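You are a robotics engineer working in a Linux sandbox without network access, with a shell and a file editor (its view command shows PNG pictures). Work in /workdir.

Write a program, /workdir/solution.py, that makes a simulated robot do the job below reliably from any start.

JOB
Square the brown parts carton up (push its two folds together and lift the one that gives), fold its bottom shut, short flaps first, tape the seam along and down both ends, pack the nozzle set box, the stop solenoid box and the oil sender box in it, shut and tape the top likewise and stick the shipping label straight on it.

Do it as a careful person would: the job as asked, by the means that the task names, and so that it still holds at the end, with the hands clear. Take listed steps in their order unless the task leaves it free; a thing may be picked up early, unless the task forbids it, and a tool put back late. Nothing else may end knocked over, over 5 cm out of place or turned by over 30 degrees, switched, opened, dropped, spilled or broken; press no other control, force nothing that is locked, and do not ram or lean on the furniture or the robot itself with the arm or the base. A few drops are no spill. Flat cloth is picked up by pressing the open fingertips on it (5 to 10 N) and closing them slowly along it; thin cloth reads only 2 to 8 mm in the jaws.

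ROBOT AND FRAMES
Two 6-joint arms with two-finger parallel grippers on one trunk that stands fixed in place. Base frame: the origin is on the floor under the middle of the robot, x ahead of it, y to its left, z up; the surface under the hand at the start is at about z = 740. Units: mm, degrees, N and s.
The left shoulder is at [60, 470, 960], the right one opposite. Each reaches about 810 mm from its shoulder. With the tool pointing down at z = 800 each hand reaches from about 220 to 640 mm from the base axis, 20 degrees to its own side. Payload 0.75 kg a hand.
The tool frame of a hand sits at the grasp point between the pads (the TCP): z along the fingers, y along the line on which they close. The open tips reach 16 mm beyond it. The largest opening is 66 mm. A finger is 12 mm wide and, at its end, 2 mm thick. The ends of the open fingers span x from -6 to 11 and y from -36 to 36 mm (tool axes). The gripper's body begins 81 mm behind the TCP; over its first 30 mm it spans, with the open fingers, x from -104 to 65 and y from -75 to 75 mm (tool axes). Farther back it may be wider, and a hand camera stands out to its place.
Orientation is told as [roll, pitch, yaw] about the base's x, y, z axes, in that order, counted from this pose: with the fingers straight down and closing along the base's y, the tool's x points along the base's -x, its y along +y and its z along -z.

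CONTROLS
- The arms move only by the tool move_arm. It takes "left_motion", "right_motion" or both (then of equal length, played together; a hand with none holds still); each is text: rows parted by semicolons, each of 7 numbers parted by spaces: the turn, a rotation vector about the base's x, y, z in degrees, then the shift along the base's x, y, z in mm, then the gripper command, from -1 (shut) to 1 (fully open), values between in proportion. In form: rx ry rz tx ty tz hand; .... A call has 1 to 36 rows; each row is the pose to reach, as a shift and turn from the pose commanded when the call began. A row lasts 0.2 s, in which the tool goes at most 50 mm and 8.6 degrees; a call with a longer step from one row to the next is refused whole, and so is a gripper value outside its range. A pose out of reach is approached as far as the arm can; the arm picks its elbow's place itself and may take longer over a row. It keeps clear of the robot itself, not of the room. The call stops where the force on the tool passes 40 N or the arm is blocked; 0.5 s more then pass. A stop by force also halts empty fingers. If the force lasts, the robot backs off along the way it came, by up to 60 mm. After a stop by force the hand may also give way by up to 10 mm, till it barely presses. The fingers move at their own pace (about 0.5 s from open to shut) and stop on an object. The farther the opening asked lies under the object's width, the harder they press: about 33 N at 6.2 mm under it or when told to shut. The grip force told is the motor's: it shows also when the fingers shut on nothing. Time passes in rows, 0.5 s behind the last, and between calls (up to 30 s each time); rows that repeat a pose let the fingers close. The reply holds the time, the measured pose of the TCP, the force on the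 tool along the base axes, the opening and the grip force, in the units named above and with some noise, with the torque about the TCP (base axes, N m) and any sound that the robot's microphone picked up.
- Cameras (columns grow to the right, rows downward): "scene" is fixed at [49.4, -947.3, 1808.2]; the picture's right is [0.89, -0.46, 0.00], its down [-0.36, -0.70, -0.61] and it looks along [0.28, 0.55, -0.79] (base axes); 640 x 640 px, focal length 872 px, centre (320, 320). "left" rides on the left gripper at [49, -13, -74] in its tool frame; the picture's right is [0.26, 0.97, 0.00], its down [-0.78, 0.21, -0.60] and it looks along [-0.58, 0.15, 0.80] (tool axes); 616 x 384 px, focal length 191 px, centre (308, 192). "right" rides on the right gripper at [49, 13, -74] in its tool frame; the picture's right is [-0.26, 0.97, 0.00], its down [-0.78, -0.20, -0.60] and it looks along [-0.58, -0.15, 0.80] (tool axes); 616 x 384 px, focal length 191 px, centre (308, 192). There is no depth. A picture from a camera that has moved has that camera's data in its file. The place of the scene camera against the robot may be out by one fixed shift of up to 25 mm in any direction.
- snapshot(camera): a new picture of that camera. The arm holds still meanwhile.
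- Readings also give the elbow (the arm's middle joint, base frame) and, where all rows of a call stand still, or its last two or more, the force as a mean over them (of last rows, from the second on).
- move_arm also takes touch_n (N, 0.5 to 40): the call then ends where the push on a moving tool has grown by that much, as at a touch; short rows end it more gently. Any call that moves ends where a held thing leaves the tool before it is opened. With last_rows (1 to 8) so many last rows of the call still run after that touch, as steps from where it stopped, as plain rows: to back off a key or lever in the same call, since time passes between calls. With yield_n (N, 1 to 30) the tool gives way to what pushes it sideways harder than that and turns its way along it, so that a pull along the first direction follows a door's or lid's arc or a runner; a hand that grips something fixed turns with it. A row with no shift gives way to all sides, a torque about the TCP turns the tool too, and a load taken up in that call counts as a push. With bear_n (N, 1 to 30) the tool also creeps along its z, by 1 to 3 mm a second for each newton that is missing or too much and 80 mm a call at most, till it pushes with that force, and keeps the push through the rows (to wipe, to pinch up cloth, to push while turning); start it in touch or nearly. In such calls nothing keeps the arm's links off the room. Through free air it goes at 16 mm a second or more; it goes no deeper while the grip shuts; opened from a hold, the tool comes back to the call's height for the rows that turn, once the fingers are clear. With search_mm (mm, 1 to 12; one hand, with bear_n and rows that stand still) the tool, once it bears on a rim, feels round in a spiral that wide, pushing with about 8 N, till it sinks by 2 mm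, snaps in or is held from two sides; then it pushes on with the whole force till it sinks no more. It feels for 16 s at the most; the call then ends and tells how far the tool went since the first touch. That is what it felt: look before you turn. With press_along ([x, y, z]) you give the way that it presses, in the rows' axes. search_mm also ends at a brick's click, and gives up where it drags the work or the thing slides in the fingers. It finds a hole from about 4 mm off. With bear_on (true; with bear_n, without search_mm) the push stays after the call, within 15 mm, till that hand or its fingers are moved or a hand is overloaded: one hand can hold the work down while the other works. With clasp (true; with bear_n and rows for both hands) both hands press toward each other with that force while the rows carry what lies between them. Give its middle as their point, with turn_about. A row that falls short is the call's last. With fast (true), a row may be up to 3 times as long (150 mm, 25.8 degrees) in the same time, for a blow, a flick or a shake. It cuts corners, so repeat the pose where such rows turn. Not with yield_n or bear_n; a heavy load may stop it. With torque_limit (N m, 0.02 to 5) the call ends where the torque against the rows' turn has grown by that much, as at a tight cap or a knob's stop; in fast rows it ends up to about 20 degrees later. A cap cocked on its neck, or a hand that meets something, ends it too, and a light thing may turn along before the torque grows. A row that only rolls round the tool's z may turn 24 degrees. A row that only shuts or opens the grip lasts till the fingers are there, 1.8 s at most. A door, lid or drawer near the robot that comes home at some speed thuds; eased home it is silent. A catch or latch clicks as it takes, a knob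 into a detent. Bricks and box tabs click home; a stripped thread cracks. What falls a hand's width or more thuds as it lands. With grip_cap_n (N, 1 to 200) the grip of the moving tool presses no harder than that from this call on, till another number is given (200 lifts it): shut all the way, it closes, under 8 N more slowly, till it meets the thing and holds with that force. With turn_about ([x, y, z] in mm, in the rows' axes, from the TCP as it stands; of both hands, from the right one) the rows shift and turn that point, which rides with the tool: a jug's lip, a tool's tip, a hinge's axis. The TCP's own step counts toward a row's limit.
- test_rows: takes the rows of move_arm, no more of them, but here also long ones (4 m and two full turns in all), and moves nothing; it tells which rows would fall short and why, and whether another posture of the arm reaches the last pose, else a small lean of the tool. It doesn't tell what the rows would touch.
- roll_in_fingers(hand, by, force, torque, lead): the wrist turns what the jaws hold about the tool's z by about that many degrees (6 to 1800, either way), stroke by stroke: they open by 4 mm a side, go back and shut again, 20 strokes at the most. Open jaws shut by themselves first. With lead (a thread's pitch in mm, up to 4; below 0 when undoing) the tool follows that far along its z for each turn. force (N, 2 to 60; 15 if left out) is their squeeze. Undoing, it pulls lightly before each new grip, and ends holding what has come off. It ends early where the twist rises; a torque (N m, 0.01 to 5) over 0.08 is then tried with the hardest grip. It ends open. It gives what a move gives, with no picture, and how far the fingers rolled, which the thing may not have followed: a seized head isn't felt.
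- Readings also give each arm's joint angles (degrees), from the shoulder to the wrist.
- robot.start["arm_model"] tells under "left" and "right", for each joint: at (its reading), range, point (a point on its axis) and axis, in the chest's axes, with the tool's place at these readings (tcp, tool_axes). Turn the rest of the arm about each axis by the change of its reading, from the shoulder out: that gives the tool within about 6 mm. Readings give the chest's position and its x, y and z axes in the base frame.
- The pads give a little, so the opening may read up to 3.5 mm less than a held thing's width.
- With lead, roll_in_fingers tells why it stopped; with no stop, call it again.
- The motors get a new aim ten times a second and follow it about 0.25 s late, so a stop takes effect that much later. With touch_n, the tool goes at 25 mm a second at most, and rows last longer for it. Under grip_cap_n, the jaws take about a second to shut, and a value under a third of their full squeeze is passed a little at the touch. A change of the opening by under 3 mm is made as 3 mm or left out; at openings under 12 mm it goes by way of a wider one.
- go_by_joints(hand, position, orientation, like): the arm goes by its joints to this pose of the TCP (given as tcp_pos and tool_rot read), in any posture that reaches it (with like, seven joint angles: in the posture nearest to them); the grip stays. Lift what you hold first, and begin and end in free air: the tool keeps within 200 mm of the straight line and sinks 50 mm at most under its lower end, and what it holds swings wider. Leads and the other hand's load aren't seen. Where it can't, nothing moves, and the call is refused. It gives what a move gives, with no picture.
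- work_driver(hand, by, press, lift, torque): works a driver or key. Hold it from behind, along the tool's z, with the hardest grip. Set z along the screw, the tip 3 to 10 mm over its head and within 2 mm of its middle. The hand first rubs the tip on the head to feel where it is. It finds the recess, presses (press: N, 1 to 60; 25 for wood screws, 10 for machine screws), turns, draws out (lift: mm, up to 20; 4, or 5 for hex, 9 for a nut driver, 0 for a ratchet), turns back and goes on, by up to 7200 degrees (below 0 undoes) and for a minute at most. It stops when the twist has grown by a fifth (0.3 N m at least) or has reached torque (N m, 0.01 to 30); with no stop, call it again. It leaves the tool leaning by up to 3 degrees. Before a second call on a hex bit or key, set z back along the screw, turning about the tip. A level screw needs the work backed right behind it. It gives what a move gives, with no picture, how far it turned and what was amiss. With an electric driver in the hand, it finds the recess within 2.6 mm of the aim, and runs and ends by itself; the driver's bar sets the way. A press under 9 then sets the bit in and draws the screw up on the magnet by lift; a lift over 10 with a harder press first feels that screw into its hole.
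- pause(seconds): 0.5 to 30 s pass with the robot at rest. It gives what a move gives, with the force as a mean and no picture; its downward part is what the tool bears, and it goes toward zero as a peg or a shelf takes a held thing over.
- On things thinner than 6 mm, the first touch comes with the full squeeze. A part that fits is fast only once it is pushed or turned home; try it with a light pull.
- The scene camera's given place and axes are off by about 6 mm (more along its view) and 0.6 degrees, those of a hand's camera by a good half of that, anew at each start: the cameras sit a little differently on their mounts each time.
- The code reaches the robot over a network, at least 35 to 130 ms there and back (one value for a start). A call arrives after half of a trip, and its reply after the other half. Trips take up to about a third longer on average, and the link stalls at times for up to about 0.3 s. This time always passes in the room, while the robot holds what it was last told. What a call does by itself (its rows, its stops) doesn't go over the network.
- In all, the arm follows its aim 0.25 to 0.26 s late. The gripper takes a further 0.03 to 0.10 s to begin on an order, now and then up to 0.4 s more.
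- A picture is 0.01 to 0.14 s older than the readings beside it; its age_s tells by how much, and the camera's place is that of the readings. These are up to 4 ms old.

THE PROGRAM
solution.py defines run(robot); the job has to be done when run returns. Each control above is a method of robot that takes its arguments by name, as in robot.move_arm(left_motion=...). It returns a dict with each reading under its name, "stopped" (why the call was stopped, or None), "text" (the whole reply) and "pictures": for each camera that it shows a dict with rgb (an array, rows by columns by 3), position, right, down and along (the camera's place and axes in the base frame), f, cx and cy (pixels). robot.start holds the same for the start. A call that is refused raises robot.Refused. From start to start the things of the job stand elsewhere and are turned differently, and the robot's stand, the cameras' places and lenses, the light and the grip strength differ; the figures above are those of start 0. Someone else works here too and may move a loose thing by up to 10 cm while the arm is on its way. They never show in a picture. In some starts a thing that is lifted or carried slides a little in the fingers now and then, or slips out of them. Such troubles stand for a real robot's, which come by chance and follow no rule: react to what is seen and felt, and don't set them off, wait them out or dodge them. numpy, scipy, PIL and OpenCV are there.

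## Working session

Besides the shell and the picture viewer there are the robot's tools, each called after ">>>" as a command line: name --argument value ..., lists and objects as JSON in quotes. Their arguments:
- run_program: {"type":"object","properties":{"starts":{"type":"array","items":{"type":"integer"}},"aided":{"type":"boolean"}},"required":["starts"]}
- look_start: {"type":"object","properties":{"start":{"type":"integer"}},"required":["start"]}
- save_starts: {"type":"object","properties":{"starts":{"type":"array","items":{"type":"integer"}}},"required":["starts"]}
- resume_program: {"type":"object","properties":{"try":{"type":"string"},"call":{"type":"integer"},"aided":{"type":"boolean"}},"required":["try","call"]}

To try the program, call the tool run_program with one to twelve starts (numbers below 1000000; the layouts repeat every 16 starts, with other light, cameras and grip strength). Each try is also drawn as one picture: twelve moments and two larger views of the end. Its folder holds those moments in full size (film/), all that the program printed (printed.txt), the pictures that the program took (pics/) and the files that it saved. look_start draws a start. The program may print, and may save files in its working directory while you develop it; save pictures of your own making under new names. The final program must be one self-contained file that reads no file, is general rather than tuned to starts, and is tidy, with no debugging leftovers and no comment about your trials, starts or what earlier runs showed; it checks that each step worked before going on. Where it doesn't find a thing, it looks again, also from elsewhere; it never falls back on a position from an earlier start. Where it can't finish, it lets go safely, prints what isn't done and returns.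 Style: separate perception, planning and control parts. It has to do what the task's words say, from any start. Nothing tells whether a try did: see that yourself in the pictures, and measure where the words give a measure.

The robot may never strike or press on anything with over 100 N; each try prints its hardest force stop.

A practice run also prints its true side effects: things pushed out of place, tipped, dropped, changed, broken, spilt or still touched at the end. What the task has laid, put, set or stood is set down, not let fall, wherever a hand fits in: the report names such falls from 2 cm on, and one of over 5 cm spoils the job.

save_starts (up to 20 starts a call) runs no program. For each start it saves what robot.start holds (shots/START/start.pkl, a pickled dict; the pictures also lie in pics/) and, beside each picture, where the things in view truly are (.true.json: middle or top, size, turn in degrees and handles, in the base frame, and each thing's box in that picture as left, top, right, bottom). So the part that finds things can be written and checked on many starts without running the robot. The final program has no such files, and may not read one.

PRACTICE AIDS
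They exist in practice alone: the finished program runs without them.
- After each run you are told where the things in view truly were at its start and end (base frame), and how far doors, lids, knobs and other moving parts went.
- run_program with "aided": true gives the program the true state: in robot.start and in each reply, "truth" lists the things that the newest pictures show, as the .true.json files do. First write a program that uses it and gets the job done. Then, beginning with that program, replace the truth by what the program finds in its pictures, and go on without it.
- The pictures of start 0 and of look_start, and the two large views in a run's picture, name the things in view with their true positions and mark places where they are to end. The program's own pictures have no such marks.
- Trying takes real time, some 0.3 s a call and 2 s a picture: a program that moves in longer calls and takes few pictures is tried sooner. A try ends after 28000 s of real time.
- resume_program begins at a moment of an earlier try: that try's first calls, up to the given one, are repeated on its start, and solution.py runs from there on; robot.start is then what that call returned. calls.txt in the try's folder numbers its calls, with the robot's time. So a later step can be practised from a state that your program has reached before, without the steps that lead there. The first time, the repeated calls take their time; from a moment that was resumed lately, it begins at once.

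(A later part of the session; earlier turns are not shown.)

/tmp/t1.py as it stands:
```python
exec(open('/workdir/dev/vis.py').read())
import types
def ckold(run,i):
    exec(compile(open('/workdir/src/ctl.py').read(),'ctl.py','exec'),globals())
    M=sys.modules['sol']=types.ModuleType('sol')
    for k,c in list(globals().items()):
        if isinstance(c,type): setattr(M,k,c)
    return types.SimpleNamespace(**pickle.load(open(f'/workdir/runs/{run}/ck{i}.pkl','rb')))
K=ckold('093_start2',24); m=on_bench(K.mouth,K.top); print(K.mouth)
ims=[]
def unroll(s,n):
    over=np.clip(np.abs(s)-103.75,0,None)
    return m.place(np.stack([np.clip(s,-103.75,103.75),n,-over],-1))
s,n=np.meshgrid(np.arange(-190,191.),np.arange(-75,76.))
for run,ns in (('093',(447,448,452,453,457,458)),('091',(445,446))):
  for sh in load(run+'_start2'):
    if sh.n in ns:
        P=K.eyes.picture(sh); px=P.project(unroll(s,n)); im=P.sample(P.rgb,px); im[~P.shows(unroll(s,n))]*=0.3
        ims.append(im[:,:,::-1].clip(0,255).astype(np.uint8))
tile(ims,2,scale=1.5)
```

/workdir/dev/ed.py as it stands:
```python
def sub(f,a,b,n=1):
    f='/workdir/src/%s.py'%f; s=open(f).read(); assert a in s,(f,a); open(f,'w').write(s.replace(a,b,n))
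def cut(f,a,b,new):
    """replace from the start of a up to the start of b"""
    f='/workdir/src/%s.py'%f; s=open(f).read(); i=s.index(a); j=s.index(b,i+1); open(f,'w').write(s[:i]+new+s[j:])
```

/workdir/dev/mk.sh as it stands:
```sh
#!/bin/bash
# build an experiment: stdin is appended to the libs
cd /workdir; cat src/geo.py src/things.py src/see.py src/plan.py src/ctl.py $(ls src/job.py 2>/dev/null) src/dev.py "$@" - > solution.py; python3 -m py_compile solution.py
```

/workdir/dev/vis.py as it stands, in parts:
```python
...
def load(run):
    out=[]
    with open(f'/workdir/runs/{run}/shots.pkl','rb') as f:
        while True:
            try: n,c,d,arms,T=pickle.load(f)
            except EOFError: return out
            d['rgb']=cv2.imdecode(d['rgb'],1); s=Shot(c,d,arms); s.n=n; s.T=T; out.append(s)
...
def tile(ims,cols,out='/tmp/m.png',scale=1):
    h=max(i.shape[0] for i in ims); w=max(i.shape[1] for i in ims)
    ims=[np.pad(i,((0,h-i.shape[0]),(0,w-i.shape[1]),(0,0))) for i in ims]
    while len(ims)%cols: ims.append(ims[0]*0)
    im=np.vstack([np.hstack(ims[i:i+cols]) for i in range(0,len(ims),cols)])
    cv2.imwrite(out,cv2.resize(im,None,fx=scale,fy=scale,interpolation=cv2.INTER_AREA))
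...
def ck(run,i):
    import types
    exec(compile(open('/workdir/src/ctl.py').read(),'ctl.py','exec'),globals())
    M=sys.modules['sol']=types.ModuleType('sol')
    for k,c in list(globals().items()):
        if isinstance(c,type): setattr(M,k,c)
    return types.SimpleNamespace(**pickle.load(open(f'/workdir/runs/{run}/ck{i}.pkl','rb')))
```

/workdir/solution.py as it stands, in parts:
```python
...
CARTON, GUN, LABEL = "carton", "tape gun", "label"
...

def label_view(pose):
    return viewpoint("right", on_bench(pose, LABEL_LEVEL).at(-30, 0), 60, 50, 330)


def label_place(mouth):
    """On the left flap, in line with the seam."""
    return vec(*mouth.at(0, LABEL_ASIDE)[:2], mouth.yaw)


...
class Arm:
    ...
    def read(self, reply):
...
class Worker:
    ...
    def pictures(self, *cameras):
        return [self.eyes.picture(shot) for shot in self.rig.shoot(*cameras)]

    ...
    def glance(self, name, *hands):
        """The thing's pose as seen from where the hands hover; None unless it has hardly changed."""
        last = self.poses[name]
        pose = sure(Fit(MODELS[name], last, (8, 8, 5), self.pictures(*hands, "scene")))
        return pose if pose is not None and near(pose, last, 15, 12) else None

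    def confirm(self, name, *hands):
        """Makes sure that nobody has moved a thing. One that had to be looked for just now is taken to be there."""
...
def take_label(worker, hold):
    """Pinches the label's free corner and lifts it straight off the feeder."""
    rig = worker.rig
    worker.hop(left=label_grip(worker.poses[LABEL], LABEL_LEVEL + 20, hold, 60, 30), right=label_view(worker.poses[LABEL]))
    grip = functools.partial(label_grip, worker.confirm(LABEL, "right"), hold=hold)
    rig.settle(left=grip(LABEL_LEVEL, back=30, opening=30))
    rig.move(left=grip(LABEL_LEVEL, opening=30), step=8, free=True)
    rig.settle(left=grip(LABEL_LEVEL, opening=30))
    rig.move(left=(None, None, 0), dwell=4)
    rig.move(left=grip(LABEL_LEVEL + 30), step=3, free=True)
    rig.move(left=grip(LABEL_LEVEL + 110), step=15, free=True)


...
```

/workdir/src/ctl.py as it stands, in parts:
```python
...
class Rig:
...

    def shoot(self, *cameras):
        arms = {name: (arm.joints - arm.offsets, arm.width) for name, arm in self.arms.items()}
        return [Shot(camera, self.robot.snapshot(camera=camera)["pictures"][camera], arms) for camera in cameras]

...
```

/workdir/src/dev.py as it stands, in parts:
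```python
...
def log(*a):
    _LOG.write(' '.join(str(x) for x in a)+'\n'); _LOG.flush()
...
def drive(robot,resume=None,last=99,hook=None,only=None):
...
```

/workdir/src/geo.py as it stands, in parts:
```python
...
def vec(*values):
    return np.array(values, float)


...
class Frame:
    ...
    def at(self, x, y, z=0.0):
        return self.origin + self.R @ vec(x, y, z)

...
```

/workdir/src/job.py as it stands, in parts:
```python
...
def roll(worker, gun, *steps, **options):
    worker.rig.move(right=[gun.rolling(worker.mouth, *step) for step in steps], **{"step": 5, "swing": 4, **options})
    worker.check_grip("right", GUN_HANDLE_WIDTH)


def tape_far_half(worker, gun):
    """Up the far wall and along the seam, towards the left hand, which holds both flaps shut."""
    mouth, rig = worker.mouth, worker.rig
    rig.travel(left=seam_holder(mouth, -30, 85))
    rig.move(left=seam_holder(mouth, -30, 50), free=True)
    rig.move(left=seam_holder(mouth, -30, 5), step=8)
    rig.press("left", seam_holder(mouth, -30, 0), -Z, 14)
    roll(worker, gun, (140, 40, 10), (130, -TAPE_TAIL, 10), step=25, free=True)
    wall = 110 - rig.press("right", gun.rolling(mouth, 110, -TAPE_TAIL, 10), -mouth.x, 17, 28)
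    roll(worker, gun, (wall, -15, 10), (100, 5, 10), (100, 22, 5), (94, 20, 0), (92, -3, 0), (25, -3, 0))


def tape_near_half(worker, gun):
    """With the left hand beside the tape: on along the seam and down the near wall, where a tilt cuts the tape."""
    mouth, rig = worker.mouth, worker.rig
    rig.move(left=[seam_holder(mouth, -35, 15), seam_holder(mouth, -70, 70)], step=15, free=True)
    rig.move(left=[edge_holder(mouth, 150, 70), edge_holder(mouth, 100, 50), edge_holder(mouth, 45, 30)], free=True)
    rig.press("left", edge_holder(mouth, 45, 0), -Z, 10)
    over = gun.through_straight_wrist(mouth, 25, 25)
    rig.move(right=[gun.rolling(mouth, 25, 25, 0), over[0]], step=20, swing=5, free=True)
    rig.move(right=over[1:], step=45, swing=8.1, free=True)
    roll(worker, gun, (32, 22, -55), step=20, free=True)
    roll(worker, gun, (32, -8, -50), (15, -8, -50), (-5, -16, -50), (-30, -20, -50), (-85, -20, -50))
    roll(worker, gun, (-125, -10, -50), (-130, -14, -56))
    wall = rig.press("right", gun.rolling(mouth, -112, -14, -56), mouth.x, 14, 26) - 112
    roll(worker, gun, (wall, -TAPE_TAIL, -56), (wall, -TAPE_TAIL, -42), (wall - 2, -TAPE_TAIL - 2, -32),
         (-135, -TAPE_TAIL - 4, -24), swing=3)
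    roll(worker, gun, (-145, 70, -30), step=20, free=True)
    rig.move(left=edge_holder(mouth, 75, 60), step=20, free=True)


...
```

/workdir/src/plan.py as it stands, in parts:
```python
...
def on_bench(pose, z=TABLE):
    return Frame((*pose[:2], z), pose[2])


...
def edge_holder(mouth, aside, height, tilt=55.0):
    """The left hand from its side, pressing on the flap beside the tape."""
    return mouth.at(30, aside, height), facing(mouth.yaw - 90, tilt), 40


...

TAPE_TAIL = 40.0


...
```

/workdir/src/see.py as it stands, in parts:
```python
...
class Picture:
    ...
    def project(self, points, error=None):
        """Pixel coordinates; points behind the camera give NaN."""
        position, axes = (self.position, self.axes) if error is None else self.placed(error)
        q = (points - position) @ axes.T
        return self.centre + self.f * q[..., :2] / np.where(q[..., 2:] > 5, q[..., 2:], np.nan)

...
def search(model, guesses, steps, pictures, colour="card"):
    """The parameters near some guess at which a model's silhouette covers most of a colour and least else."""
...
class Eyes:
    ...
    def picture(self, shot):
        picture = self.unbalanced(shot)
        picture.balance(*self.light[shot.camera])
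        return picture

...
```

View /tmp/m.png

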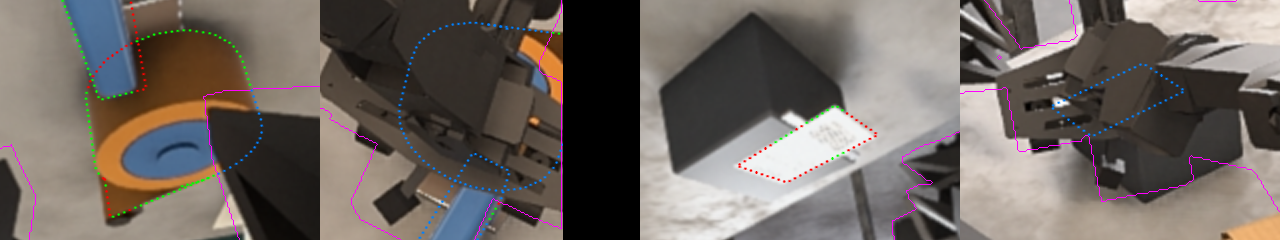

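```bash
cd /workdir; python3 - <<'EOF'
exec(open('/workdir/dev/ed.py').read())
sub('job','''self.pictures(*hands, "scene")))
        return pose if''','''self.pictures(*hands, "scene")), 0.4)
        return pose if''')
sub('job','''hold, 60, 30), right=label_view(worker.poses[LABEL]))
    grip = functools.partial(label_grip, worker.confirm(LABEL, "right"), hold=hold)''','''hold, 60, 30))
    worker.confirm(LABEL)
    grip = functools.partial(label_grip, worker.poses[LABEL], hold=hold)''')
cut('plan','def label_view(pose)','def label_place','')
EOF
sed -n '/^def test(w)/,$p' solution.py > /tmp/t1.py; dev/mk.sh < /tmp/t1.py
```

```text
(no output)
```

>>> resume_program --try "102_start13" --call 540 --aided true

```text
start 13: the program ran to its end; ended at 950 s after 76 calls; force stops 0; side effects: pk carton front top is still touched; pk gun is still touched; picture: runs/106_start13/film.png
truly, at the start (base frame, mm): brown parts carton middle [337.0, -33.0, 742.0], turned -20.0 degrees; nozzle set box middle [323.0, 403.0, 756.0], turned 137.0 degrees; brown parts carton inside top [322.0, -75.0, 813.0], turned -20.0 degrees; stop solenoid box middle [543.0, 161.0, 762.0], turned -83.0 degrees; oil sender box middle [401.0, 122.0, 760.0], turned 15.0 degrees; shipping label middle [382.0, 253.0, 815.0], turned -98.0 degrees; label feeder middle [414.0, 249.0, 777.0], turned -98.0 degrees; brown parts carton left wall middle [309.0, -23.0, 748.0], turned to 2.0 degrees (shut 90.0, open 0.0); brown parts carton left bottom flap middle [281.0, -100.0, 748.0], turned to 0.0 degrees (shut 90.0, open 0.0); brown parts carton front bottom flap middle [307.0, -114.0, 742.0], turned to 0.0 degrees (shut 90.0, open 0.0); brown parts carton left top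 flap middle [338.0, 55.0, 748.0], turned to 0.0 degrees (shut 90.0, open 0.0); brown parts carton front top flap middle [367.0, 48.0, 742.0], turned to 0.0 degrees (shut 90.0, open 0.0); brown parts carton back wall middle [469.0, -82.0, 751.0], turned to 178.0 degrees (shut 90.0, open 0.0); brown parts carton back bottom flap middle [439.0, -163.0, 751.0], turned to 0.0 degrees (shut 90.0, open 0.0); brown parts carton back top flap middle [499.0, -1.0, 751.0], turned to 0.0 degrees (shut 90.0, open 0.0); brown parts carton right top flap middle [525.0, -15.0, 744.0], turned to -0.0 degrees (shut 90.0, open 0.0)
truly, at the end (base frame, mm): shipping label middle [382.0, 253.0, 815.0], turned -98.0 degrees; brown parts carton front top flap middle [370.0, -44.0, 843.0], turned to 90.3 degrees (shut 90.0, open 0.0); brown parts carton right top flap middle [423.0, -103.0, 839.0], turned to 90.0 degrees (shut 90.0, open 0.0); blue tape gun middle [231.0, -34.0, 990.0], turned -23.0 degrees; brown parts carton back top flap middle [352.0, -114.0, 843.0], turned to 90.1 degrees (shut 90.0, open 0.0); brown parts carton left top flap middle [299.0, -56.0, 839.0], turned to 90.0 degrees (shut 90.0, open 0.0); brown parts carton back wall middle [340.0, -148.0, 792.0], turned to 92.7 degrees (shut 90.0, open 0.0); brown parts carton left wall middle [265.0, -46.0, 792.0], turned to 87.3 degrees (shut 90.0, open 0.0); label feeder middle [414.0, 249.0, 777.0], turned -98.0 degrees; leaflet middle [763.0, -222.0, 873.0], turned -92.0 degrees
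truly, parts that move: brown parts carton left wall turns from 90 (shut) to 0 (open) degrees: 2 at the start, 2 to 87.3 on the way, 87.3 at the end; brown parts carton left bottom flap turns from 90 (shut) to 0 (open) degrees: 0 at the start, 0 to 0 on the way, 0 at the end; brown parts carton front bottom flap turns from 90 (shut) to 0 (open) degrees: 0 at the start, 0 to 90.1 on the way, 90.1 at the end; brown parts carton left top flap turns from 90 (shut) to 0 (open) degrees: 0 at the start, 0 to 90.1 on the way, 90 at the end; brown parts carton front top flap turns from 90 (shut) to 0 (open) degrees: 0 at the start, 0 to 90.4 on the way, 90.3 at the end; brown parts carton back wall turns from 90 (shut) to 0 (open) degrees: 178 at the start, 92.7 to 178 on the way, 92.7 at the end; brown parts carton back bottom flap turns from 90 (shut) to 0 (open) degrees: 0 at the start, 0 to 0 on the way, 0 at the end; brown parts carton back top flap turns from 90 (shut) to 0 (open) degrees: 0 at the start, 0 to 90.3 on the way, 90.1 at the end
```

```bash
cd /workdir; sed -n '/^AT/,$p' runs/106_start13/log.txt | cut -c1-200
```

```text
AT 567
#568 test r p180,12,124 e6,-0,-3 F10,6,-5 w22 roller 116,-12,-42 l9 s0
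#570 test r p170,11,126 e8,-2,-2 F10,5,-4 w22 roller 118,-13,-44 l5 s0
#572 test r p158,10,126 e9,-2,-1 F11,6,-5 w23 roller 115,-11,-47 l3 s-1
#574 test r p157,11,150 e8,-2,-2 F4,1,-9 w23 roller 116,-10,-24 l2 s-1
#576 test r p168,13,173 e4,1,1 F-5,-5,-6 w22 roller 114,-6,1 l6 s-2
#578 test r p150,15,188 e1,3,-6 F5,5,-4 w22 roller 102,-5,16 l4 s-1
#580 test r p129,15,192 e2,3,-4 F6,6,-4 w22 roller 97,-4,15 l-1 s-1
  SND#582 ['heard: rip']
#582 test r p130,18,187 e4,6,14 F5,4,13 w22 roller 91,-8,11 l1 s1
  SND#584 ['heard: rip, rip']
#584 test r p62,15,187 e3,3,15 F5,6,4 w22 roller 25,-11,12 l0 s1
#588 press l lag10 depth10 F12
  SND#592 ['heard: rip, rip, rip']
  SND#593 ['heard: rip, rip']
#593 test r p-211,14,128 e2,2,8 F3,-4,1 w23 roller -77,-16,11 l-60 s3
#595 test r p-221,14,134 e2,2,3 F1,-0,-6 w23 roller -93,-16,11 l-58 s3
#597 test r p-233,12,136 e1,-0,-0 F3,-5,-5 w22 roller -111,-12,3 l-54 s1
#599 test r p-250,12,133 e1,-0,1 F3,-6,-4 w22 roller -119,-12,8 l-58 s1
#601 test r p-247,13,126 e2,1,-0 F-1,-1,-2 w22 roller -117,-11,1 l-58 s1
#603 test r p-242,12,125 e-1,0,1 F-3,0,0 w22 roller -108,-11,3 l-59 s1
  SND#605 ['heard: rip']
#605 test r p-234,14,124 e1,2,5 F-1,1,2 w22 roller -94,-9,10 l-62 s0
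  SND#607 ['heard: rip']
#607 test r p-229,14,118 e1,2,7 F-1,2,3 w22 roller -85,-10,11 l-65 s1
#609 test r p-228,14,106 e1,2,9 F-1,1,4 w23 roller -75,-10,10 l-69 s1
#611 test r p-203,15,130 e-0,2,10 F-3,4,1 w24 roller -72,-9,9 l-58 s1
  SND#613 ['heard: rip']
#613 test r p-181,14,148 e1,2,15 F-3,6,4 w24 roller -66,-11,11 l-51 s1
#615 test r p-174,15,154 e2,3,20 F-2,5,6 w28 roller -68,-9,11 l-47 s1
== ck15 @616 t=950.3 END
```

```bash
cd /workdir; python3 - <<'EOF'
exec(open('/workdir/dev/ed.py').read())
cut('job','''    roll(worker, gun, (140, 40, 10), (130, -TAPE_TAIL''','''def tape_near_half''','''    roll(worker, gun, (140, 40, 10), (130, -40, 10), step=25, free=True)
    roll(worker, gun, *UP_FAR_END)


''')
cut('job','''    roll(worker, gun, (32, -8, -50), (15''','''    roll(worker, gun, (-145, 70''','''    roll(worker, gun, *ALONG_NEAR_HALF)
    roll(worker, gun, *ROUND_NEAR_EDGE, step=3)
    roll(worker, gun, *DOWN_NEAR_END, step=4, swing=3)
''')
sub('plan','''TAPE_TAIL = 40.0
''','''# Ways for the roller: along the seam, above the carton's top, and the gun's lean. They run through the card, since
# the gun is springy in the hand. The press is eased before an edge, or the roller would jump and cut the tape.
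UP_FAR_END = (80, -40, 10), (80, -15, 10), (100, 5, 10), (100, 22, 5), (94, 20, 0), (92, -3, 0), (25, -3, 0)
ALONG_NEAR_HALF = (32, -8, -50), (15, -8, -50), (-5, -16, -50), (-30, -20, -50), (-92, -19, -50)
ROUND_NEAR_EDGE = (-108, -7, -50), (-119, 3, -52), (-128, -1, -56), (-130, -15, -58)
DOWN_NEAR_END = (-112, -15, -58), (-94, -13, -58), (-94, -23, -58), (-94, -26, -44), (-98, -32, -32), (-135, -44, -24)
''')
EOF
dev/mk.sh <<'EOF'
def run(robot): drive(robot,resume=('102_start13',14),last=15)
EOF
```

```text
(no output)
```

>>> resume_program --try "102_start13" --call 540 --aided true

```text
start 13: the program ran to its end; ended at 1176 s after 189 calls; force stops 0; side effects: none; picture: runs/107_start13/film.png
truly, at the start (base frame, mm): brown parts carton middle [337.0, -33.0, 742.0], turned -20.0 degrees; nozzle set box middle [323.0, 403.0, 756.0], turned 137.0 degrees; brown parts carton inside top [322.0, -75.0, 813.0], turned -20.0 degrees; stop solenoid box middle [543.0, 161.0, 762.0], turned -83.0 degrees; oil sender box middle [401.0, 122.0, 760.0], turned 15.0 degrees; shipping label middle [382.0, 253.0, 815.0], turned -98.0 degrees; label feeder middle [414.0, 249.0, 777.0], turned -98.0 degrees; brown parts carton left wall middle [309.0, -23.0, 748.0], turned to 2.0 degrees (shut 90.0, open 0.0); brown parts carton left bottom flap middle [281.0, -100.0, 748.0], turned to 0.0 degrees (shut 90.0, open 0.0); brown parts carton front bottom flap middle [307.0, -114.0, 742.0], turned to 0.0 degrees (shut 90.0, open 0.0); brown parts carton left top flap middle [338.0, 55.0, 748.0], turned to 0.0 degrees (shut 90.0, open 0.0); brown parts carton front top flap middle [367.0, 48.0, 742.0], turned to 0.0 degrees (shut 90.0, open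 0.0); brown parts carton back wall middle [469.0, -82.0, 751.0], turned to 178.0 degrees (shut 90.0, open 0.0); brown parts carton back bottom flap middle [439.0, -163.0, 751.0], turned to 0.0 degrees (shut 90.0, open 0.0); brown parts carton back top flap middle [499.0, -1.0, 751.0], turned to 0.0 degrees (shut 90.0, open 0.0); brown parts carton right top flap middle [525.0, -15.0, 744.0], turned to -0.0 degrees (shut 90.0, open 0.0)
truly, at the end (base frame, mm): brown parts carton middle [396.0, -16.0, 792.0], turned -19.0 degrees; shipping label middle [382.0, -51.0, 845.0], turned -107.0 degrees; brown parts carton back top flap middle [366.0, -120.0, 843.0], turned to 89.8 degrees (shut 90.0, open 0.0); brown parts carton left top flap middle [313.0, -61.0, 839.0], turned to 90.0 degrees (shut 90.0, open 0.0); brown parts carton back wall middle [354.0, -153.0, 792.0], turned to 92.6 degrees (shut 90.0, open 0.0); brown parts carton right top flap middle [437.0, -108.0, 839.0], turned to 90.0 degrees (shut 90.0, open 0.0); brown parts carton front top flap middle [384.0, -50.0, 843.0], turned to 90.3 degrees (shut 90.0, open 0.0); label feeder middle [414.0, 249.0, 777.0], turned -98.0 degrees; brown parts carton left wall middle [279.0, -51.0, 792.0], turned to 87.4 degrees (shut 90.0, open 0.0); brown parts carton right wall middle [471.0, -119.0, 792.0], turned to 87.4 degrees (shut 90.0, open 0.0)
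truly, parts that move: brown parts carton left wall turns from 90 (shut) to 0 (open) degrees: 2 at the start, 2 to 87.4 on the way, 87.4 at the end; brown parts carton left bottom flap turns from 90 (shut) to 0 (open) degrees: 0 at the start, 0 to 0 on the way, 0 at the end; brown parts carton front bottom flap turns from 90 (shut) to 0 (open) degrees: 0 at the start, 0 to 90.1 on the way, 90.1 at the end; brown parts carton left top flap turns from 90 (shut) to 0 (open) degrees: 0 at the start, 0 to 90 on the way, 90 at the end; brown parts carton front top flap turns from 90 (shut) to 0 (open) degrees: 0 at the start, 0 to 90.4 on the way, 90.3 at the end; brown parts carton back wall turns from 90 (shut) to 0 (open) degrees: 178 at the start, 92.6 to 178 on the way, 92.6 at the end; brown parts carton back bottom flap turns from 90 (shut) to 0 (open) degrees: 0 at the start, 0 to 0 on the way, 0 at the end; brown parts carton back top flap turns from 90 (shut) to 0 (open) degrees: 0 at the start, 0 to 90.3 on the way, 89.8 at the end
```

```bash
cd /workdir; python3 dev/sum.py 107
```

```text
--- 13 ck16 @729 t=1176.0 return_gun 
[14@540] #544 locate tape 464,-514,5 err 5,9,2; #562 held_gun -3,1,3,-0,1,0; #566 press l lag14 depth14 F21; SND#568 rip; #572 press l lag10 depth10 F12; SND#576 rip, rip, rip, rip, rip; SND#578 rip, rip, snap; #598 373,-75,-18,101,84,116,104 T373,-82,-17 b90 f90 l90 r90 w87; #609 is_taped False; #614 locate tape 472,-511,4 err 4,9,2; #634 held_gun -0,1,4,-0,3,0; #638 press l lag14 depth14 F20; SND#640 rip, rip; #644 press l lag10 depth10 F13; SND#648 rip, rip, rip, rip, rip; SND#650 rip, rip, snap; #670 375,-77,-18,90,84,129,104 T375,-84,-17 b90 f90 l90 r90 w87; #675 is_taped True; 
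[15@675] #680 locate label 379,262,-6 err -3,9,2; #680 label_hold 8,15; #697 aim_label 3,-1,3 T-3,26,34 y-2 t16; #725 375,-77,-18,104,98,118,120 T375,-84,-17 b90 f90 l90 r90 w87; #729 stuck_label -3,1,2; # T-2,27,0 y1 t0; 
[16@729]
```

```bash
cd /workdir; cat > dev/tapepics.py <<'EOF'
"""python3 dev/tapepics.py RUN_startN [ckrun] : near and far ends at each is_taped"""
exec(open('/workdir/dev/vis.py').read())
import re
ims=[]
for run in sys.argv[1:]:
    S=load(run); po=None
    for l in open(f'/workdir/runs/{run}/log.txt'):
        m=re.match(r'== ck(\d+)',l)
        if m: k=int(m[1])
        m=re.match(r'#(\d+) sees_standing (\S+)',l)
        if m and m[2]!='NOT': po=vec(*map(float,m[2].split(',')))[:3]; a=int(m[1])
        m=re.match(r'#(\d+) is_taped (\w+)',l)
        if not m: continue
        w=ck(run,k); mo=on_bench(po,w.top); sh=[s for s in S if a<s.n<=int(m[1]) and s.camera!='scene']
        for cam,x in (('left',-100),('right',100)):
            s=[s for s in sh if s.camera==cam][-1]; c=w.eyes.picture(s).project(mo.at(x,0,-20)[None])[0].astype(int)
            im=np.pad(s.data['rgb'][:,:,::-1],((100,100),(100,100),(0,0)))[c[1]+45:c[1]+155,c[0]+40:c[0]+160]
            im=cv2.resize(np.clip(im*1.3,0,255).astype(np.uint8),None,fx=1.7,fy=1.7,interpolation=cv2.INTER_CUBIC)
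            ims.append(cv2.putText(im,run.split('start')[1]+' '+m[2][0],(2,14),0,0.5,(255,0,0),2))
tile(ims,min(8,len(ims)))
EOF
python3 dev/tapepics.py 107_start13
```

```text
(no output)
```

View /tmp/m.png

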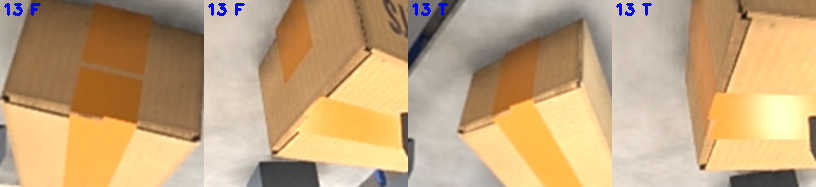

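```bash
cd /workdir; python3 - <<'EOF'
exec(open('/workdir/dev/ed.py').read())
sub('job','''    roll(worker, gun, *UP_FAR_END)
''','''    for along in (74, 66, 58):
        roll(worker, gun, (100, -40, 10), (along, -40, 10), (along, -18, 10))
        if rig.heard("rip"):
            break
    roll(worker, gun, *OVER_FAR_EDGE)
''')
sub('job','''    """Up the far wall and along the seam, towards the left hand, which holds both flaps shut."""''','''    """Up the far wall, pressing till the tape is heard to take, and along the seam. The left hand holds both flaps shut."""''')
sub('job','''edge_holder(mouth, 45, 0), -Z, 10)''','''edge_holder(mouth, 45, 0), -Z, 14)''')
sub('plan','''UP_FAR_END = (80, -40, 10), (80, -15, 10), (100, 5, 10)''','''OVER_FAR_EDGE = (78, -12, 10), (100, 5, 10)''')
sub('ctl','''    def shoot(self, *cameras):''','''    def heard(self, sound):
        return re.search(rf"heard:.*\\b{sound}\\b", self.reply["text"]) is not None

    def shoot(self, *cameras):''')
EOF
dev/mk.sh <<'EOF'
def run(robot): drive(robot)
EOF
python3 dev/fake.py 0 2>&1 | tail -5 | cut -c1-200
```

```text
0 | == ck17 @367 t=772 END | takes 6 | ['8,25'] | ck1:#0 left [ 58. 46. 27. 0. 108. 50.] 6 | ck3:#81 left [ 66. 47. 25. 8. 99. -42.] 5 | ck7:#170 right [ 49. 52. 25. 0. 103. -21.] 5 | arms fold_sides_
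```

>>> run_program --starts '[0,1,2,4,5,10]' --aided true

```text
start 0: the program ran to its end; ended at 867 s after 522 calls; force stops 0; side effects: none; picture: runs/108_start0/film.png
truly, at the start (base frame, mm): brown parts carton middle [366.0, -256.0, 742.0], turned -79.0 degrees; nozzle set box middle [282.0, 13.0, 756.0], turned -82.0 degrees; brown parts carton inside top [322.0, -265.0, 813.0], turned -79.0 degrees; stop solenoid box middle [376.0, 9.0, 762.0], turned -95.0 degrees; oil sender box middle [370.0, 155.0, 760.0], turned -25.0 degrees; shipping label middle [541.0, 13.0, 815.0], turned -116.0 degrees; brown parts carton back wall middle [392.0, -394.0, 751.0], turned to 178.0 degrees (shut 90.0, open 0.0); brown parts carton back top flap middle [477.0, -378.0, 751.0], turned to 0.0 degrees (shut 90.0, open 0.0); brown parts carton right top flap middle [478.0, -408.0, 744.0], turned to -0.0 degrees (shut 90.0, open 0.0); brown parts carton right wall middle [397.0, -424.0, 744.0], turned to 2.0 degrees (shut 90.0, open 0.0); brown parts carton back bottom flap middle [307.0, -410.0, 751.0], turned to 0.0 degrees (shut 90.0, open 0.0); brown parts carton right bottom flap middle [316.0, -439.0, 744.0], turned to -0.0 degrees (shut 90.0, open 0.0); brown parts carton front top flap middle [451.0, -240.0, 742.0], turned to 0.0 degrees (shut 90.0, open 0.0); blue tape gun middle [451.0, -584.0, 769.0], turned -2.0 degrees; brown parts carton left top flap middle [441.0, -211.0, 748.0], turned to 0.0 degrees (shut 90.0, open 0.0); brown parts carton left wall middle [360.0, -227.0, 748.0], turned to 2.0 degrees (shut 90.0, open 0.0)
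truly, at the end (base frame, mm): brown parts carton middle [383.0, -9.0, 792.0], turned -19.0 degrees; shipping label middle [372.0, -46.0, 845.0], turned -107.0 degrees; brown parts carton back top flap middle [352.0, -112.0, 843.0], turned to 90.0 degrees (shut 90.0, open 0.0); brown parts carton back wall middle [340.0, -146.0, 792.0], turned to 91.8 degrees (shut 90.0, open 0.0); blue tape gun middle [465.0, -588.0, 769.0], turned -4.0 degrees; brown parts carton right top flap middle [424.0, -100.0, 839.0], turned to 90.0 degrees (shut 90.0, open 0.0); brown parts carton left top flap middle [300.0, -54.0, 839.0], turned to 90.0 degrees (shut 90.0, open 0.0); brown parts carton right wall middle [458.0, -111.0, 792.0], turned to 88.2 degrees (shut 90.0, open 0.0); brown parts carton back bottom flap middle [352.0, -112.0, 742.0], turned to 90.0 degrees (shut 90.0, open 0.0); brown parts carton front top flap middle [372.0, -42.0, 843.0], turned to 90.3 degrees (shut 90.0, open 0.0); brown parts carton left wall middle [266.0, -44.0, 792.0], turned to 88.2 degrees (shut 90.0, open 0.0)
truly, parts that move: brown parts carton back wall turns from 90 (shut) to 0 (open) degrees: 178 at the start, 45 to 178 on the way, 91.8 at the end; brown parts carton back top flap turns from 90 (shut) to 0 (open) degrees: 0 at the start, -113.8 to 90.3 on the way, 90 at the end; brown parts carton right top flap turns from 90 (shut) to 0 (open) degrees: -0 at the start, -0 to 128.6 on the way, 90 at the end; brown parts carton right wall turns from 90 (shut) to 0 (open) degrees: 2 at the start, 2 to 135 on the way, 88.2 at the end; brown parts carton back bottom flap turns from 90 (shut) to 0 (open) degrees: 0 at the start, 0 to 90.5 on the way, 90 at the end; brown parts carton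 right bottom flap turns from 90 (shut) to 0 (open) degrees: -0 at the start, -0 to 172 on the way, 89.8 at the end; brown parts carton front top flap turns from 90 (shut) to 0 (open) degrees: 0 at the start, -114.5 to 90.6 on the way, 90.3 at the end; brown parts carton left top flap turns from 90 (shut) to 0 (open) degrees: 0 at the start, 0 to 132 on the way, 90 at the end

start 1: the program ran to its end; ended at 697 s after 407 calls; force stops 5, the hardest at 41 N; side effects: none; picture: runs/108_start1/film.png
truly, at the start (base frame, mm): brown parts carton middle [470.0, -94.0, 742.0], turned -68.0 degrees; nozzle set box middle [361.0, 281.0, 756.0], turned -170.0 degrees; brown parts carton inside top [429.0, -111.0, 813.0], turned -68.0 degrees; stop solenoid box middle [346.0, 110.0, 762.0], turned -40.0 degrees; oil sender box middle [544.0, 86.0, 760.0], turned -159.0 degrees; shipping label middle [517.0, 198.0, 815.0], turned -91.0 degrees; label feeder middle [550.0, 197.0, 777.0], turned -91.0 degrees; brown parts carton left bottom flap middle [382.0, -97.0, 748.0], turned to 0.0 degrees (shut 90.0, open 0.0); brown parts carton front bottom flap middle [390.0, -127.0, 742.0], turned to 0.0 degrees (shut 90.0, open 0.0); brown parts carton left wall middle [459.0, -66.0, 748.0], turned to 2.0 degrees (shut 90.0, open 0.0); brown parts carton back bottom flap middle [443.0, -256.0, 751.0], turned to 0.0 degrees (shut 90.0, open 0.0); brown parts carton left top flap middle [535.0, -35.0, 748.0], turned to 0.0 degrees (shut 90.0, open 0.0); brown parts carton right bottom flap middle [458.0, -283.0, 744.0], turned to -0.0 degrees (shut 90.0, open 0.0); brown parts carton back wall middle [523.0, -223.0, 751.0], turned to 178.0 degrees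 (shut 90.0, open 0.0); brown parts carton front top flap middle [550.0, -61.0, 742.0], turned to 0.0 degrees (shut 90.0, open 0.0); brown parts carton right wall middle [535.0, -251.0, 744.0], turned to 2.0 degrees (shut 90.0, open 0.0)
truly, at the end (base frame, mm): brown parts carton middle [350.0, 60.0, 792.0], turned -21.0 degrees; nozzle set box middle [271.0, 13.0, 763.0], turned -118.0 degrees; stop solenoid box middle [376.0, -28.0, 770.0], turned 72.0 degrees; oil sender box middle [544.0, 86.0, 760.0], turned -159.0 degrees; shipping label middle [517.0, 198.0, 815.0], turned -91.0 degrees; brown parts carton right top flap middle [420.0, -44.0, 875.0], turned to 0.0 degrees (shut 90.0, open 0.0); brown parts carton right wall middle [420.0, -45.0, 792.0], turned to 88.4 degrees (shut 90.0, open 0.0); brown parts carton back top flap middle [289.0, -105.0, 860.0], turned to -62.0 degrees (shut 90.0, open 0.0); label feeder middle [550.0, 197.0, 777.0], turned -91.0 degrees; brown parts carton front top flap middle [361.0, 90.0, 859.0], turned to -64.0 degrees (shut 90.0, open 0.0); brown parts carton back wall middle [301.0, -75.0, 792.0], turned to 91.6 degrees (shut 90.0, open 0.0); brown parts carton right bottom flap middle [387.0, -32.0, 746.0], turned to 90.0 degrees (shut 90.0, open 0.0); brown parts carton left top flap middle [230.0, 29.0, 875.0], turned to 0.2 degrees (shut 90.0, open 0.0); brown parts carton front bottom flap middle [337.0, 27.0, 742.0], turned to 90.3 degrees (shut 90.0, open 0.0); brown parts carton left wall middle [230.0, 29.0, 792.0], turned to 88.4 degrees (shut 90.0, open 0.0); brown parts carton left bottom flap middle [264.0, 17.0, 746.0], turned to 90.0 degrees (shut 90.0, open 0.0)
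truly, parts that move: brown parts carton left bottom flap turns from 90 (shut) to 0 (open) degrees: 0 at the start, 0 to 172 on the way, 90 at the end; brown parts carton front bottom flap turns from 90 (shut) to 0 (open) degrees: 0 at the start, 0 to 90.5 on the way, 90.3 at the end; brown parts carton left wall turns from 90 (shut) to 0 (open) degrees: 2 at the start, 2 to 135 on the way, 88.4 at the end; brown parts carton back bottom flap turns from 90 (shut) to 0 (open) degrees: 0 at the start, 0 to 90.4 on the way, 90.1 at the end; brown parts carton left top flap turns from 90 (shut) to 0 (open) degrees: 0 at the start, 0 to 0.2 on the way, 0.2 at the end; brown parts carton right bottom flap turns from 90 (shut) to 0 (open) degrees: -0 at the start, -0 to 172 on the way, 90 at the end; brown parts carton back wall turns from 90 (shut) to 0 (open) degrees: 178 at the start, 45 to 178 on the way, 91.6 at the end; brown parts carton front top flap turns from 90 (shut) to 0 (open) degrees: 0 at the start, -117.1 to 2.4 on the way, -64 at the end

start 2: the program ran to its end; ended at 781 s after 471 calls; force stops 0; side effects: none; picture: runs/108_start2/film.png
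truly, at the start (base frame, mm): brown parts carton middle [390.0, -63.0, 742.0], turned -94.0 degrees; nozzle set box middle [224.0, 260.0, 756.0], turned 66.0 degrees; brown parts carton inside top [346.0, -60.0, 813.0], turned -94.0 degrees; stop solenoid box middle [317.0, 104.0, 762.0], turned -113.0 degrees; oil sender box middle [335.0, 281.0, 760.0], turned -20.0 degrees; shipping label middle [449.0, 228.0, 815.0], turned -58.0 degrees; label feeder middle [477.0, 245.0, 777.0], turned -58.0 degrees; brown parts carton left bottom flap middle [310.0, -28.0, 748.0], turned to 0.0 degrees (shut 90.0, open 0.0); brown parts carton front bottom flap middle [304.0, -57.0, 742.0], turned to 0.0 degrees (shut 90.0, open 0.0); brown parts carton back bottom flap middle [294.0, -197.0, 751.0], turned to 0.0 degrees (shut 90.0, open 0.0); brown parts carton left wall middle [393.0, -33.0, 748.0], turned to 2.0 degrees (shut 90.0, open 0.0); brown parts carton back wall middle [381.0, -203.0, 751.0], turned to 178.0 degrees (shut 90.0, open 0.0); brown parts carton left top flap middle [475.0, -39.0, 748.0], turned to 0.0 degrees (shut 90.0, open 0.0); brown parts carton front top flap middle [477.0, -70.0, 742.0], turned to 0.0 degrees (shut 90.0, open 0.0); brown parts carton back top flap middle [467.0, -209.0, 751.0], turned to 0.0 degrees (shut 90.0, open 0.0)
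truly, at the end (base frame, mm): brown parts carton middle [386.0, -6.0, 792.0], turned -19.0 degrees; shipping label middle [379.0, -42.0, 845.0], turned -113.0 degrees; blue tape gun middle [410.0, -508.0, 769.0], turned 28.0 degrees; label feeder middle [476.0, 248.0, 777.0], turned -57.0 degrees; brown parts carton back top flap middle [357.0, -110.0, 843.0], turned to 90.0 degrees (shut 90.0, open 0.0); brown parts carton back wall middle [346.0, -144.0, 792.0], turned to 92.4 degrees (shut 90.0, open 0.0); brown parts carton right top flap middle [428.0, -97.0, 839.0], turned to 90.0 degrees (shut 90.0, open 0.0); brown parts carton left top flap middle [304.0, -52.0, 839.0], turned to 90.0 degrees (shut 90.0, open 0.0); brown parts carton front top flap middle [375.0, -40.0, 843.0], turned to 90.3 degrees (shut 90.0, open 0.0); brown parts carton right wall middle [462.0, -108.0, 792.0], turned to 87.6 degrees (shut 90.0, open 0.0); brown parts carton left wall middle [270.0, -42.0, 792.0], turned to 87.6 degrees (shut 90.0, open 0.0)
truly, parts that move: brown parts carton left bottom flap turns from 90 (shut) to 0 (open) degrees: 0 at the start, 0 to 172 on the way, 89.9 at the end; brown parts carton front bottom flap turns from 90 (shut) to 0 (open) degrees: 0 at the start, 0 to 90.5 on the way, 90.1 at the end; brown parts carton back bottom flap turns from 90 (shut) to 0 (open) degrees: 0 at the start, 0 to 90.5 on the way, 90 at the end; brown parts carton left wall turns from 90 (shut) to 0 (open) degrees: 2 at the start, 2 to 135 on the way, 87.6 at the end; brown parts carton back wall turns from 90 (shut) to 0 (open) degrees: 178 at the start, 45 to 178 on the way, 92.4 at the end; brown parts carton left top flap turns from 90 (shut) to 0 (open)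 degrees: 0 at the start, 0 to 134.7 on the way, 90 at the end; brown parts carton front top flap turns from 90 (shut) to 0 (open) degrees: 0 at the start, -112.4 to 90.4 on the way, 90.3 at the end; brown parts carton back top flap turns from 90 (shut) to 0 (open) degrees: 0 at the start, -115.5 to 90.3 on the way, 90 at the end

start 4: the program ran to its end; ended at 180 s after 133 calls; force stops 0; side effects: none; picture: runs/108_start4/film.png
truly, at the start (base frame, mm): nozzle set box middle [404.0, 92.0, 756.0], turned 170.0 degrees; brown parts carton inside top [418.0, -213.0, 813.0], turned 12.0 degrees; stop solenoid box middle [458.0, 175.0, 762.0], turned 10.0 degrees; oil sender box middle [361.0, 333.0, 760.0], turned -40.0 degrees; shipping label middle [583.0, 225.0, 815.0], turned -80.0 degrees; brown parts carton left bottom flap middle [397.0, -256.0, 748.0], turned to 0.0 degrees (shut 90.0, open 0.0); brown parts carton front bottom flap middle [427.0, -253.0, 742.0], turned to 0.0 degrees (shut 90.0, open 0.0); brown parts carton left wall middle [380.0, -175.0, 748.0], turned to 2.0 degrees (shut 90.0, open 0.0); brown parts carton back bottom flap middle [564.0, -225.0, 751.0], turned to 0.0 degrees (shut 90.0, open 0.0); brown parts carton back wall middle [546.0, -140.0, 751.0], turned to 178.0 degrees (shut 90.0, open 0.0); brown parts carton left top flap middle [363.0, -94.0, 748.0], turned to 0.0 degrees (shut 90.0, open 0.0); brown parts carton front top flap middle [392.0, -84.0, 742.0], turned to 0.0 degrees (shut 90.0, open 0.0); blue tape gun middle [498.0, -456.0, 769.0], turned -12.0 degrees; brown parts carton back top flap middle [528.0, -56.0, 751.0], turned to 0.0 degrees (shut 90.0, open 0.0); brown parts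 carton right top flap middle [559.0, -53.0, 744.0], turned to -0.0 degrees (shut 90.0, open 0.0); label feeder middle [615.0, 231.0, 777.0], turned -80.0 degrees
truly, at the end (base frame, mm): brown parts carton middle [406.0, -110.0, 742.0], turned -89.0 degrees; nozzle set box middle [375.0, 239.0, 756.0], turned 180.0 degrees; brown parts carton inside top [362.0, -110.0, 813.0], turned -89.0 degrees; stop solenoid box middle [458.0, 175.0, 762.0], turned 10.0 degrees; oil sender box middle [361.0, 333.0, 760.0], turned -40.0 degrees; shipping label middle [583.0, 225.0, 815.0], turned -80.0 degrees; brown parts carton back bottom flap middle [322.0, -251.0, 750.0], turned to 0.4 degrees (shut 90.0, open 0.0); brown parts carton back wall middle [409.0, -250.0, 751.0], turned to 178.0 degrees (shut 90.0, open 0.0); brown parts carton left bottom flap middle [323.0, -81.0, 748.0], turned to 0.0 degrees (shut 90.0, open 0.0); brown parts carton back top flap middle [495.0, -248.0, 751.0], turned to 0.0 degrees (shut 90.0, open 0.0); brown parts carton left wall middle [406.0, -80.0, 748.0], turned to 2.0 degrees (shut 90.0, open 0.0); brown parts carton front bottom flap middle [320.0, -111.0, 742.0], turned to 0.1 degrees (shut 90.0, open 0.0); blue tape gun middle [498.0, -456.0, 769.0], turned -12.0 degrees; brown parts carton left top flap middle [488.0, -78.0, 748.0], turned to 0.0 degrees (shut 90.0, open 0.0); brown parts carton front top flap middle [493.0, -108.0, 742.0], turned to 0.1 degrees (shut 90.0, open 0.0); label feeder middle [615.0, 231.0, 777.0], turned -80.0 degrees
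truly, parts that move: brown parts carton left bottom flap turns from 90 (shut) to 0 (open) degrees: 0 at the start, 0 to 0 on the way, 0 at the end; brown parts carton front bottom flap turns from 90 (shut) to 0 (open) degrees: 0 at the start, 0 to 0.1 on the way, 0.1 at the end; brown parts carton left wall turns from 90 (shut) to 0 (open) degrees: 2 at the start, 2 to 2 on the way, 2 at the end; brown parts carton back bottom flap turns from 90 (shut) to 0 (open) degrees: 0 at the start, 0 to 0.5 on the way, 0.4 at the end; brown parts carton back wall turns from 90 (shut) to 0 (open) degrees: 178 at the start, 178 to 178 on the way, 178 at the end; brown parts carton left top flap turns from 90 (shut) to 0 (open) degrees: 0 at the start, 0 to 0 on the way, 0 at the end; brown parts carton front top flap turns from 90 (shut) to 0 (open) degrees: 0 at the start, 0 to 0.1 on the way, 0.1 at the end; brown parts carton back top flap turns from 90 (shut) to 0 (open) degrees: 0 at the start, 0 to 0 on the way, 0 at the end

start 5: the program ran to its end; ended at 1002 s after 567 calls; force stops 0; side effects: none; picture: runs/108_start5/film.png
truly, at the start (base frame, mm): brown parts carton middle [382.0, -45.0, 742.0], turned -88.0 degrees; nozzle set box middle [345.0, 104.0, 756.0], turned -179.0 degrees; brown parts carton inside top [338.0, -47.0, 813.0], turned -88.0 degrees; stop solenoid box middle [615.0, 76.0, 762.0], turned -102.0 degrees; oil sender box middle [303.0, 340.0, 760.0], turned 41.0 degrees; shipping label middle [485.0, 244.0, 815.0], turned -80.0 degrees; label feeder middle [517.0, 250.0, 777.0], turned -80.0 degrees; brown parts carton left bottom flap middle [299.0, -18.0, 748.0], turned to 0.0 degrees (shut 90.0, open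 0.0); brown parts carton front bottom flap middle [296.0, -48.0, 742.0], turned to 0.0 degrees (shut 90.0, open 0.0); brown parts carton left wall middle [381.0, -15.0, 748.0], turned to 2.0 degrees (shut 90.0, open 0.0); brown parts carton left top flap middle [464.0, -12.0, 748.0], turned to 0.0 degrees (shut 90.0, open 0.0); brown parts carton back bottom flap middle [301.0, -188.0, 751.0], turned to 0.0 degrees (shut 90.0, open 0.0); brown parts carton back wall middle [388.0, -185.0, 751.0], turned to 178.0 degrees (shut 90.0, open 0.0); brown parts carton front top flap middle [469.0, -42.0, 742.0], turned to 0.0 degrees (shut 90.0, open 0.0); brown parts carton back top flap middle [474.0, -182.0, 751.0], turned to 0.0 degrees (shut 90.0, open 0.0)
truly, at the end (base frame, mm): brown parts carton middle [385.0, -3.0, 792.0], turned -19.0 degrees; shipping label middle [377.0, -33.0, 845.0], turned -109.0 degrees; blue tape gun middle [470.0, -389.0, 769.0], turned -4.0 degrees; label feeder middle [517.0, 250.0, 777.0], turned -80.0 degrees; brown parts carton back top flap middle [350.0, -105.0, 843.0], turned to 89.9 degrees (shut 90.0, open 0.0); brown parts carton back wall middle [338.0, -139.0, 792.0], turned to 90.0 degrees (shut 90.0, open 0.0); brown parts carton right top flap middle [424.0, -92.0, 839.0], turned to 90.0 degrees (shut 90.0, open 0.0); brown parts carton left top flap middle [299.0, -50.0, 839.0], turned to 90.0 degrees (shut 90.0, open 0.0); brown parts carton right wall middle [458.0, -103.0, 792.0], turned to 90.0 degrees (shut 90.0, open 0.0); brown parts carton front top flap middle [373.0, -36.0, 843.0], turned to 90.3 degrees (shut 90.0, open 0.0); brown parts carton left wall middle [265.0, -38.0, 792.0], turned to 90.0 degrees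 (shut 90.0, open 0.0)
truly, parts that move: brown parts carton left bottom flap turns from 90 (shut) to 0 (open) degrees: 0 at the start, 0 to 172 on the way, 89.9 at the end; brown parts carton front bottom flap turns from 90 (shut) to 0 (open) degrees: 0 at the start, 0 to 90.7 on the way, 90.1 at the end; brown parts carton left wall turns from 90 (shut) to 0 (open) degrees: 2 at the start, 2 to 135 on the way, 90 at the end; brown parts carton left top flap turns from 90 (shut) to 0 (open) degrees: 0 at the start, 0 to 131.4 on the way, 90 at the end; brown parts carton back bottom flap turns from 90 (shut) to 0 (open) degrees: 0 at the start, 0 to 90.7 on the way, 90.1 at the end; brown parts carton back wall turns from 90 (shut) to 0 (open) degrees: 178 at the start, 45 to 178 on the way, 90 at the end; brown parts carton front top flap turns from 90 (shut) to 0 (open) degrees: 0 at the start, -113.5 to 91.1 on the way, 90.3 at the end; brown parts carton back top flap turns from 90 (shut) to 0 (open) degrees: 0 at the start, -114.3 to 90.3 on the way, 89.9 at the end

start 10: the program ran to its end; ended at 199 s after 136 calls; force stops 0; side effects: none; picture: runs/108_start10/film.png
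truly, at the start (base frame, mm): nozzle set box middle [314.0, 136.0, 756.0], turned -58.0 degrees; brown parts carton inside top [370.0, -197.0, 813.0], turned -91.0 degrees; stop solenoid box middle [366.0, 9.0, 762.0], turned 155.0 degrees; oil sender box middle [564.0, -2.0, 760.0], turned 101.0 degrees; shipping label middle [488.0, 113.0, 815.0], turned -56.0 degrees; brown parts carton back top flap middle [498.0, -339.0, 751.0], turned to 0.0 degrees (shut 90.0, open 0.0); brown parts carton back wall middle [412.0, -338.0, 751.0], turned to 178.0 degrees (shut 90.0, open 0.0); brown parts carton right top flap middle [494.0, -369.0, 744.0], turned to -0.0 degrees (shut 90.0, open 0.0); brown parts carton right wall middle [412.0, -368.0, 744.0], turned to 2.0 degrees (shut 90.0, open 0.0); blue tape gun middle [429.0, -536.0, 769.0], turned -2.0 degrees; brown parts carton back bottom flap middle [326.0, -336.0, 751.0], turned to 0.0 degrees (shut 90.0, open 0.0); brown parts carton right bottom flap middle [329.0, -366.0, 744.0], turned to -0.0 degrees (shut 90.0, open 0.0); brown parts carton front top flap middle [501.0, -199.0, 742.0], turned to 0.0 degrees (shut 90.0, open 0.0); brown parts carton left top flap middle [498.0, -169.0, 748.0], turned to 0.0 degrees (shut 90.0, open 0.0); brown parts carton left wall middle [415.0, -168.0, 748.0], turned to 2.0 degrees (shut 90.0, open 0.0); brown parts carton front bottom flap middle [328.0, -196.0, 742.0], turned to 0.0 degrees (shut 90.0, open 0.0)
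truly, at the end (base frame, mm): brown parts carton middle [415.0, -198.0, 742.0], turned -91.0 degrees; nozzle set box middle [343.0, 210.0, 756.0], turned -45.0 degrees; brown parts carton inside top [370.0, -197.0, 813.0], turned -91.0 degrees; stop solenoid box middle [431.0, 241.0, 762.0], turned 136.0 degrees; oil sender box middle [555.0, -1.0, 760.0], turned 114.0 degrees; shipping label middle [470.0, 139.0, 815.0], turned -70.0 degrees; label feeder middle [501.0, 150.0, 777.0], turned -70.0 degrees; brown parts carton left top flap middle [498.0, -169.0, 748.0], turned to 0.0 degrees (shut 90.0, open 0.0); brown parts carton front top flap middle [501.0, -199.0, 742.0], turned to 0.0 degrees (shut 90.0, open 0.0); brown parts carton left wall middle [415.0, -168.0, 748.0], turned to 2.0 degrees (shut 90.0, open 0.0); brown parts carton back top flap middle [498.0, -339.0, 751.0], turned to 0.0 degrees (shut 90.0, open 0.0); brown parts carton left bottom flap middle [333.0, -166.0, 748.0], turned to 0.0 degrees (shut 90.0, open 0.0); brown parts carton back wall middle [412.0, -338.0, 751.0], turned to 178.0 degrees (shut 90.0, open 0.0); brown parts carton front bottom flap middle [328.0, -196.0, 742.0], turned to 0.0 degrees (shut 90.0, open 0.0); brown parts carton right top flap middle [494.0, -369.0, 744.0], turned to -0.0 degrees (shut 90.0, open 0.0); brown parts carton right wall middle [412.0, -368.0, 744.0], turned to 2.0 degrees (shut 90.0, open 0.0)
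truly, parts that move: brown parts carton back top flap turns from 90 (shut) to 0 (open) degrees: 0 at the start, 0 to 0 on the way, 0 at the end; brown parts carton back wall turns from 90 (shut) to 0 (open) degrees: 178 at the start, 178 to 178 on the way, 178 at the end; brown parts carton right top flap turns from 90 (shut) to 0 (open) degrees: -0 at the start, -0 to -0 on the way, -0 at the end; brown parts carton right wall turns from 90 (shut) to 0 (open) degrees: 2 at the start, 2 to 2 on the way, 2 at the end; brown parts carton back bottom flap turns from 90 (shut) to 0 (open) degrees: 0 at the start, 0 to 0 on the way, 0 at the end; brown parts carton right bottom flap turns from 90 (shut) to 0 (open) degrees: -0 at the start, -0 to -0 on the way, -0 at the end; brown parts carton front top flap turns from 90 (shut) to 0 (open) degrees: 0 at the start, 0 to 0 on the way, 0 at the end; brown parts carton left top flap turns from 90 (shut) to 0 (open) degrees: 0 at the start, 0 to 0 on the way, 0 at the end
```

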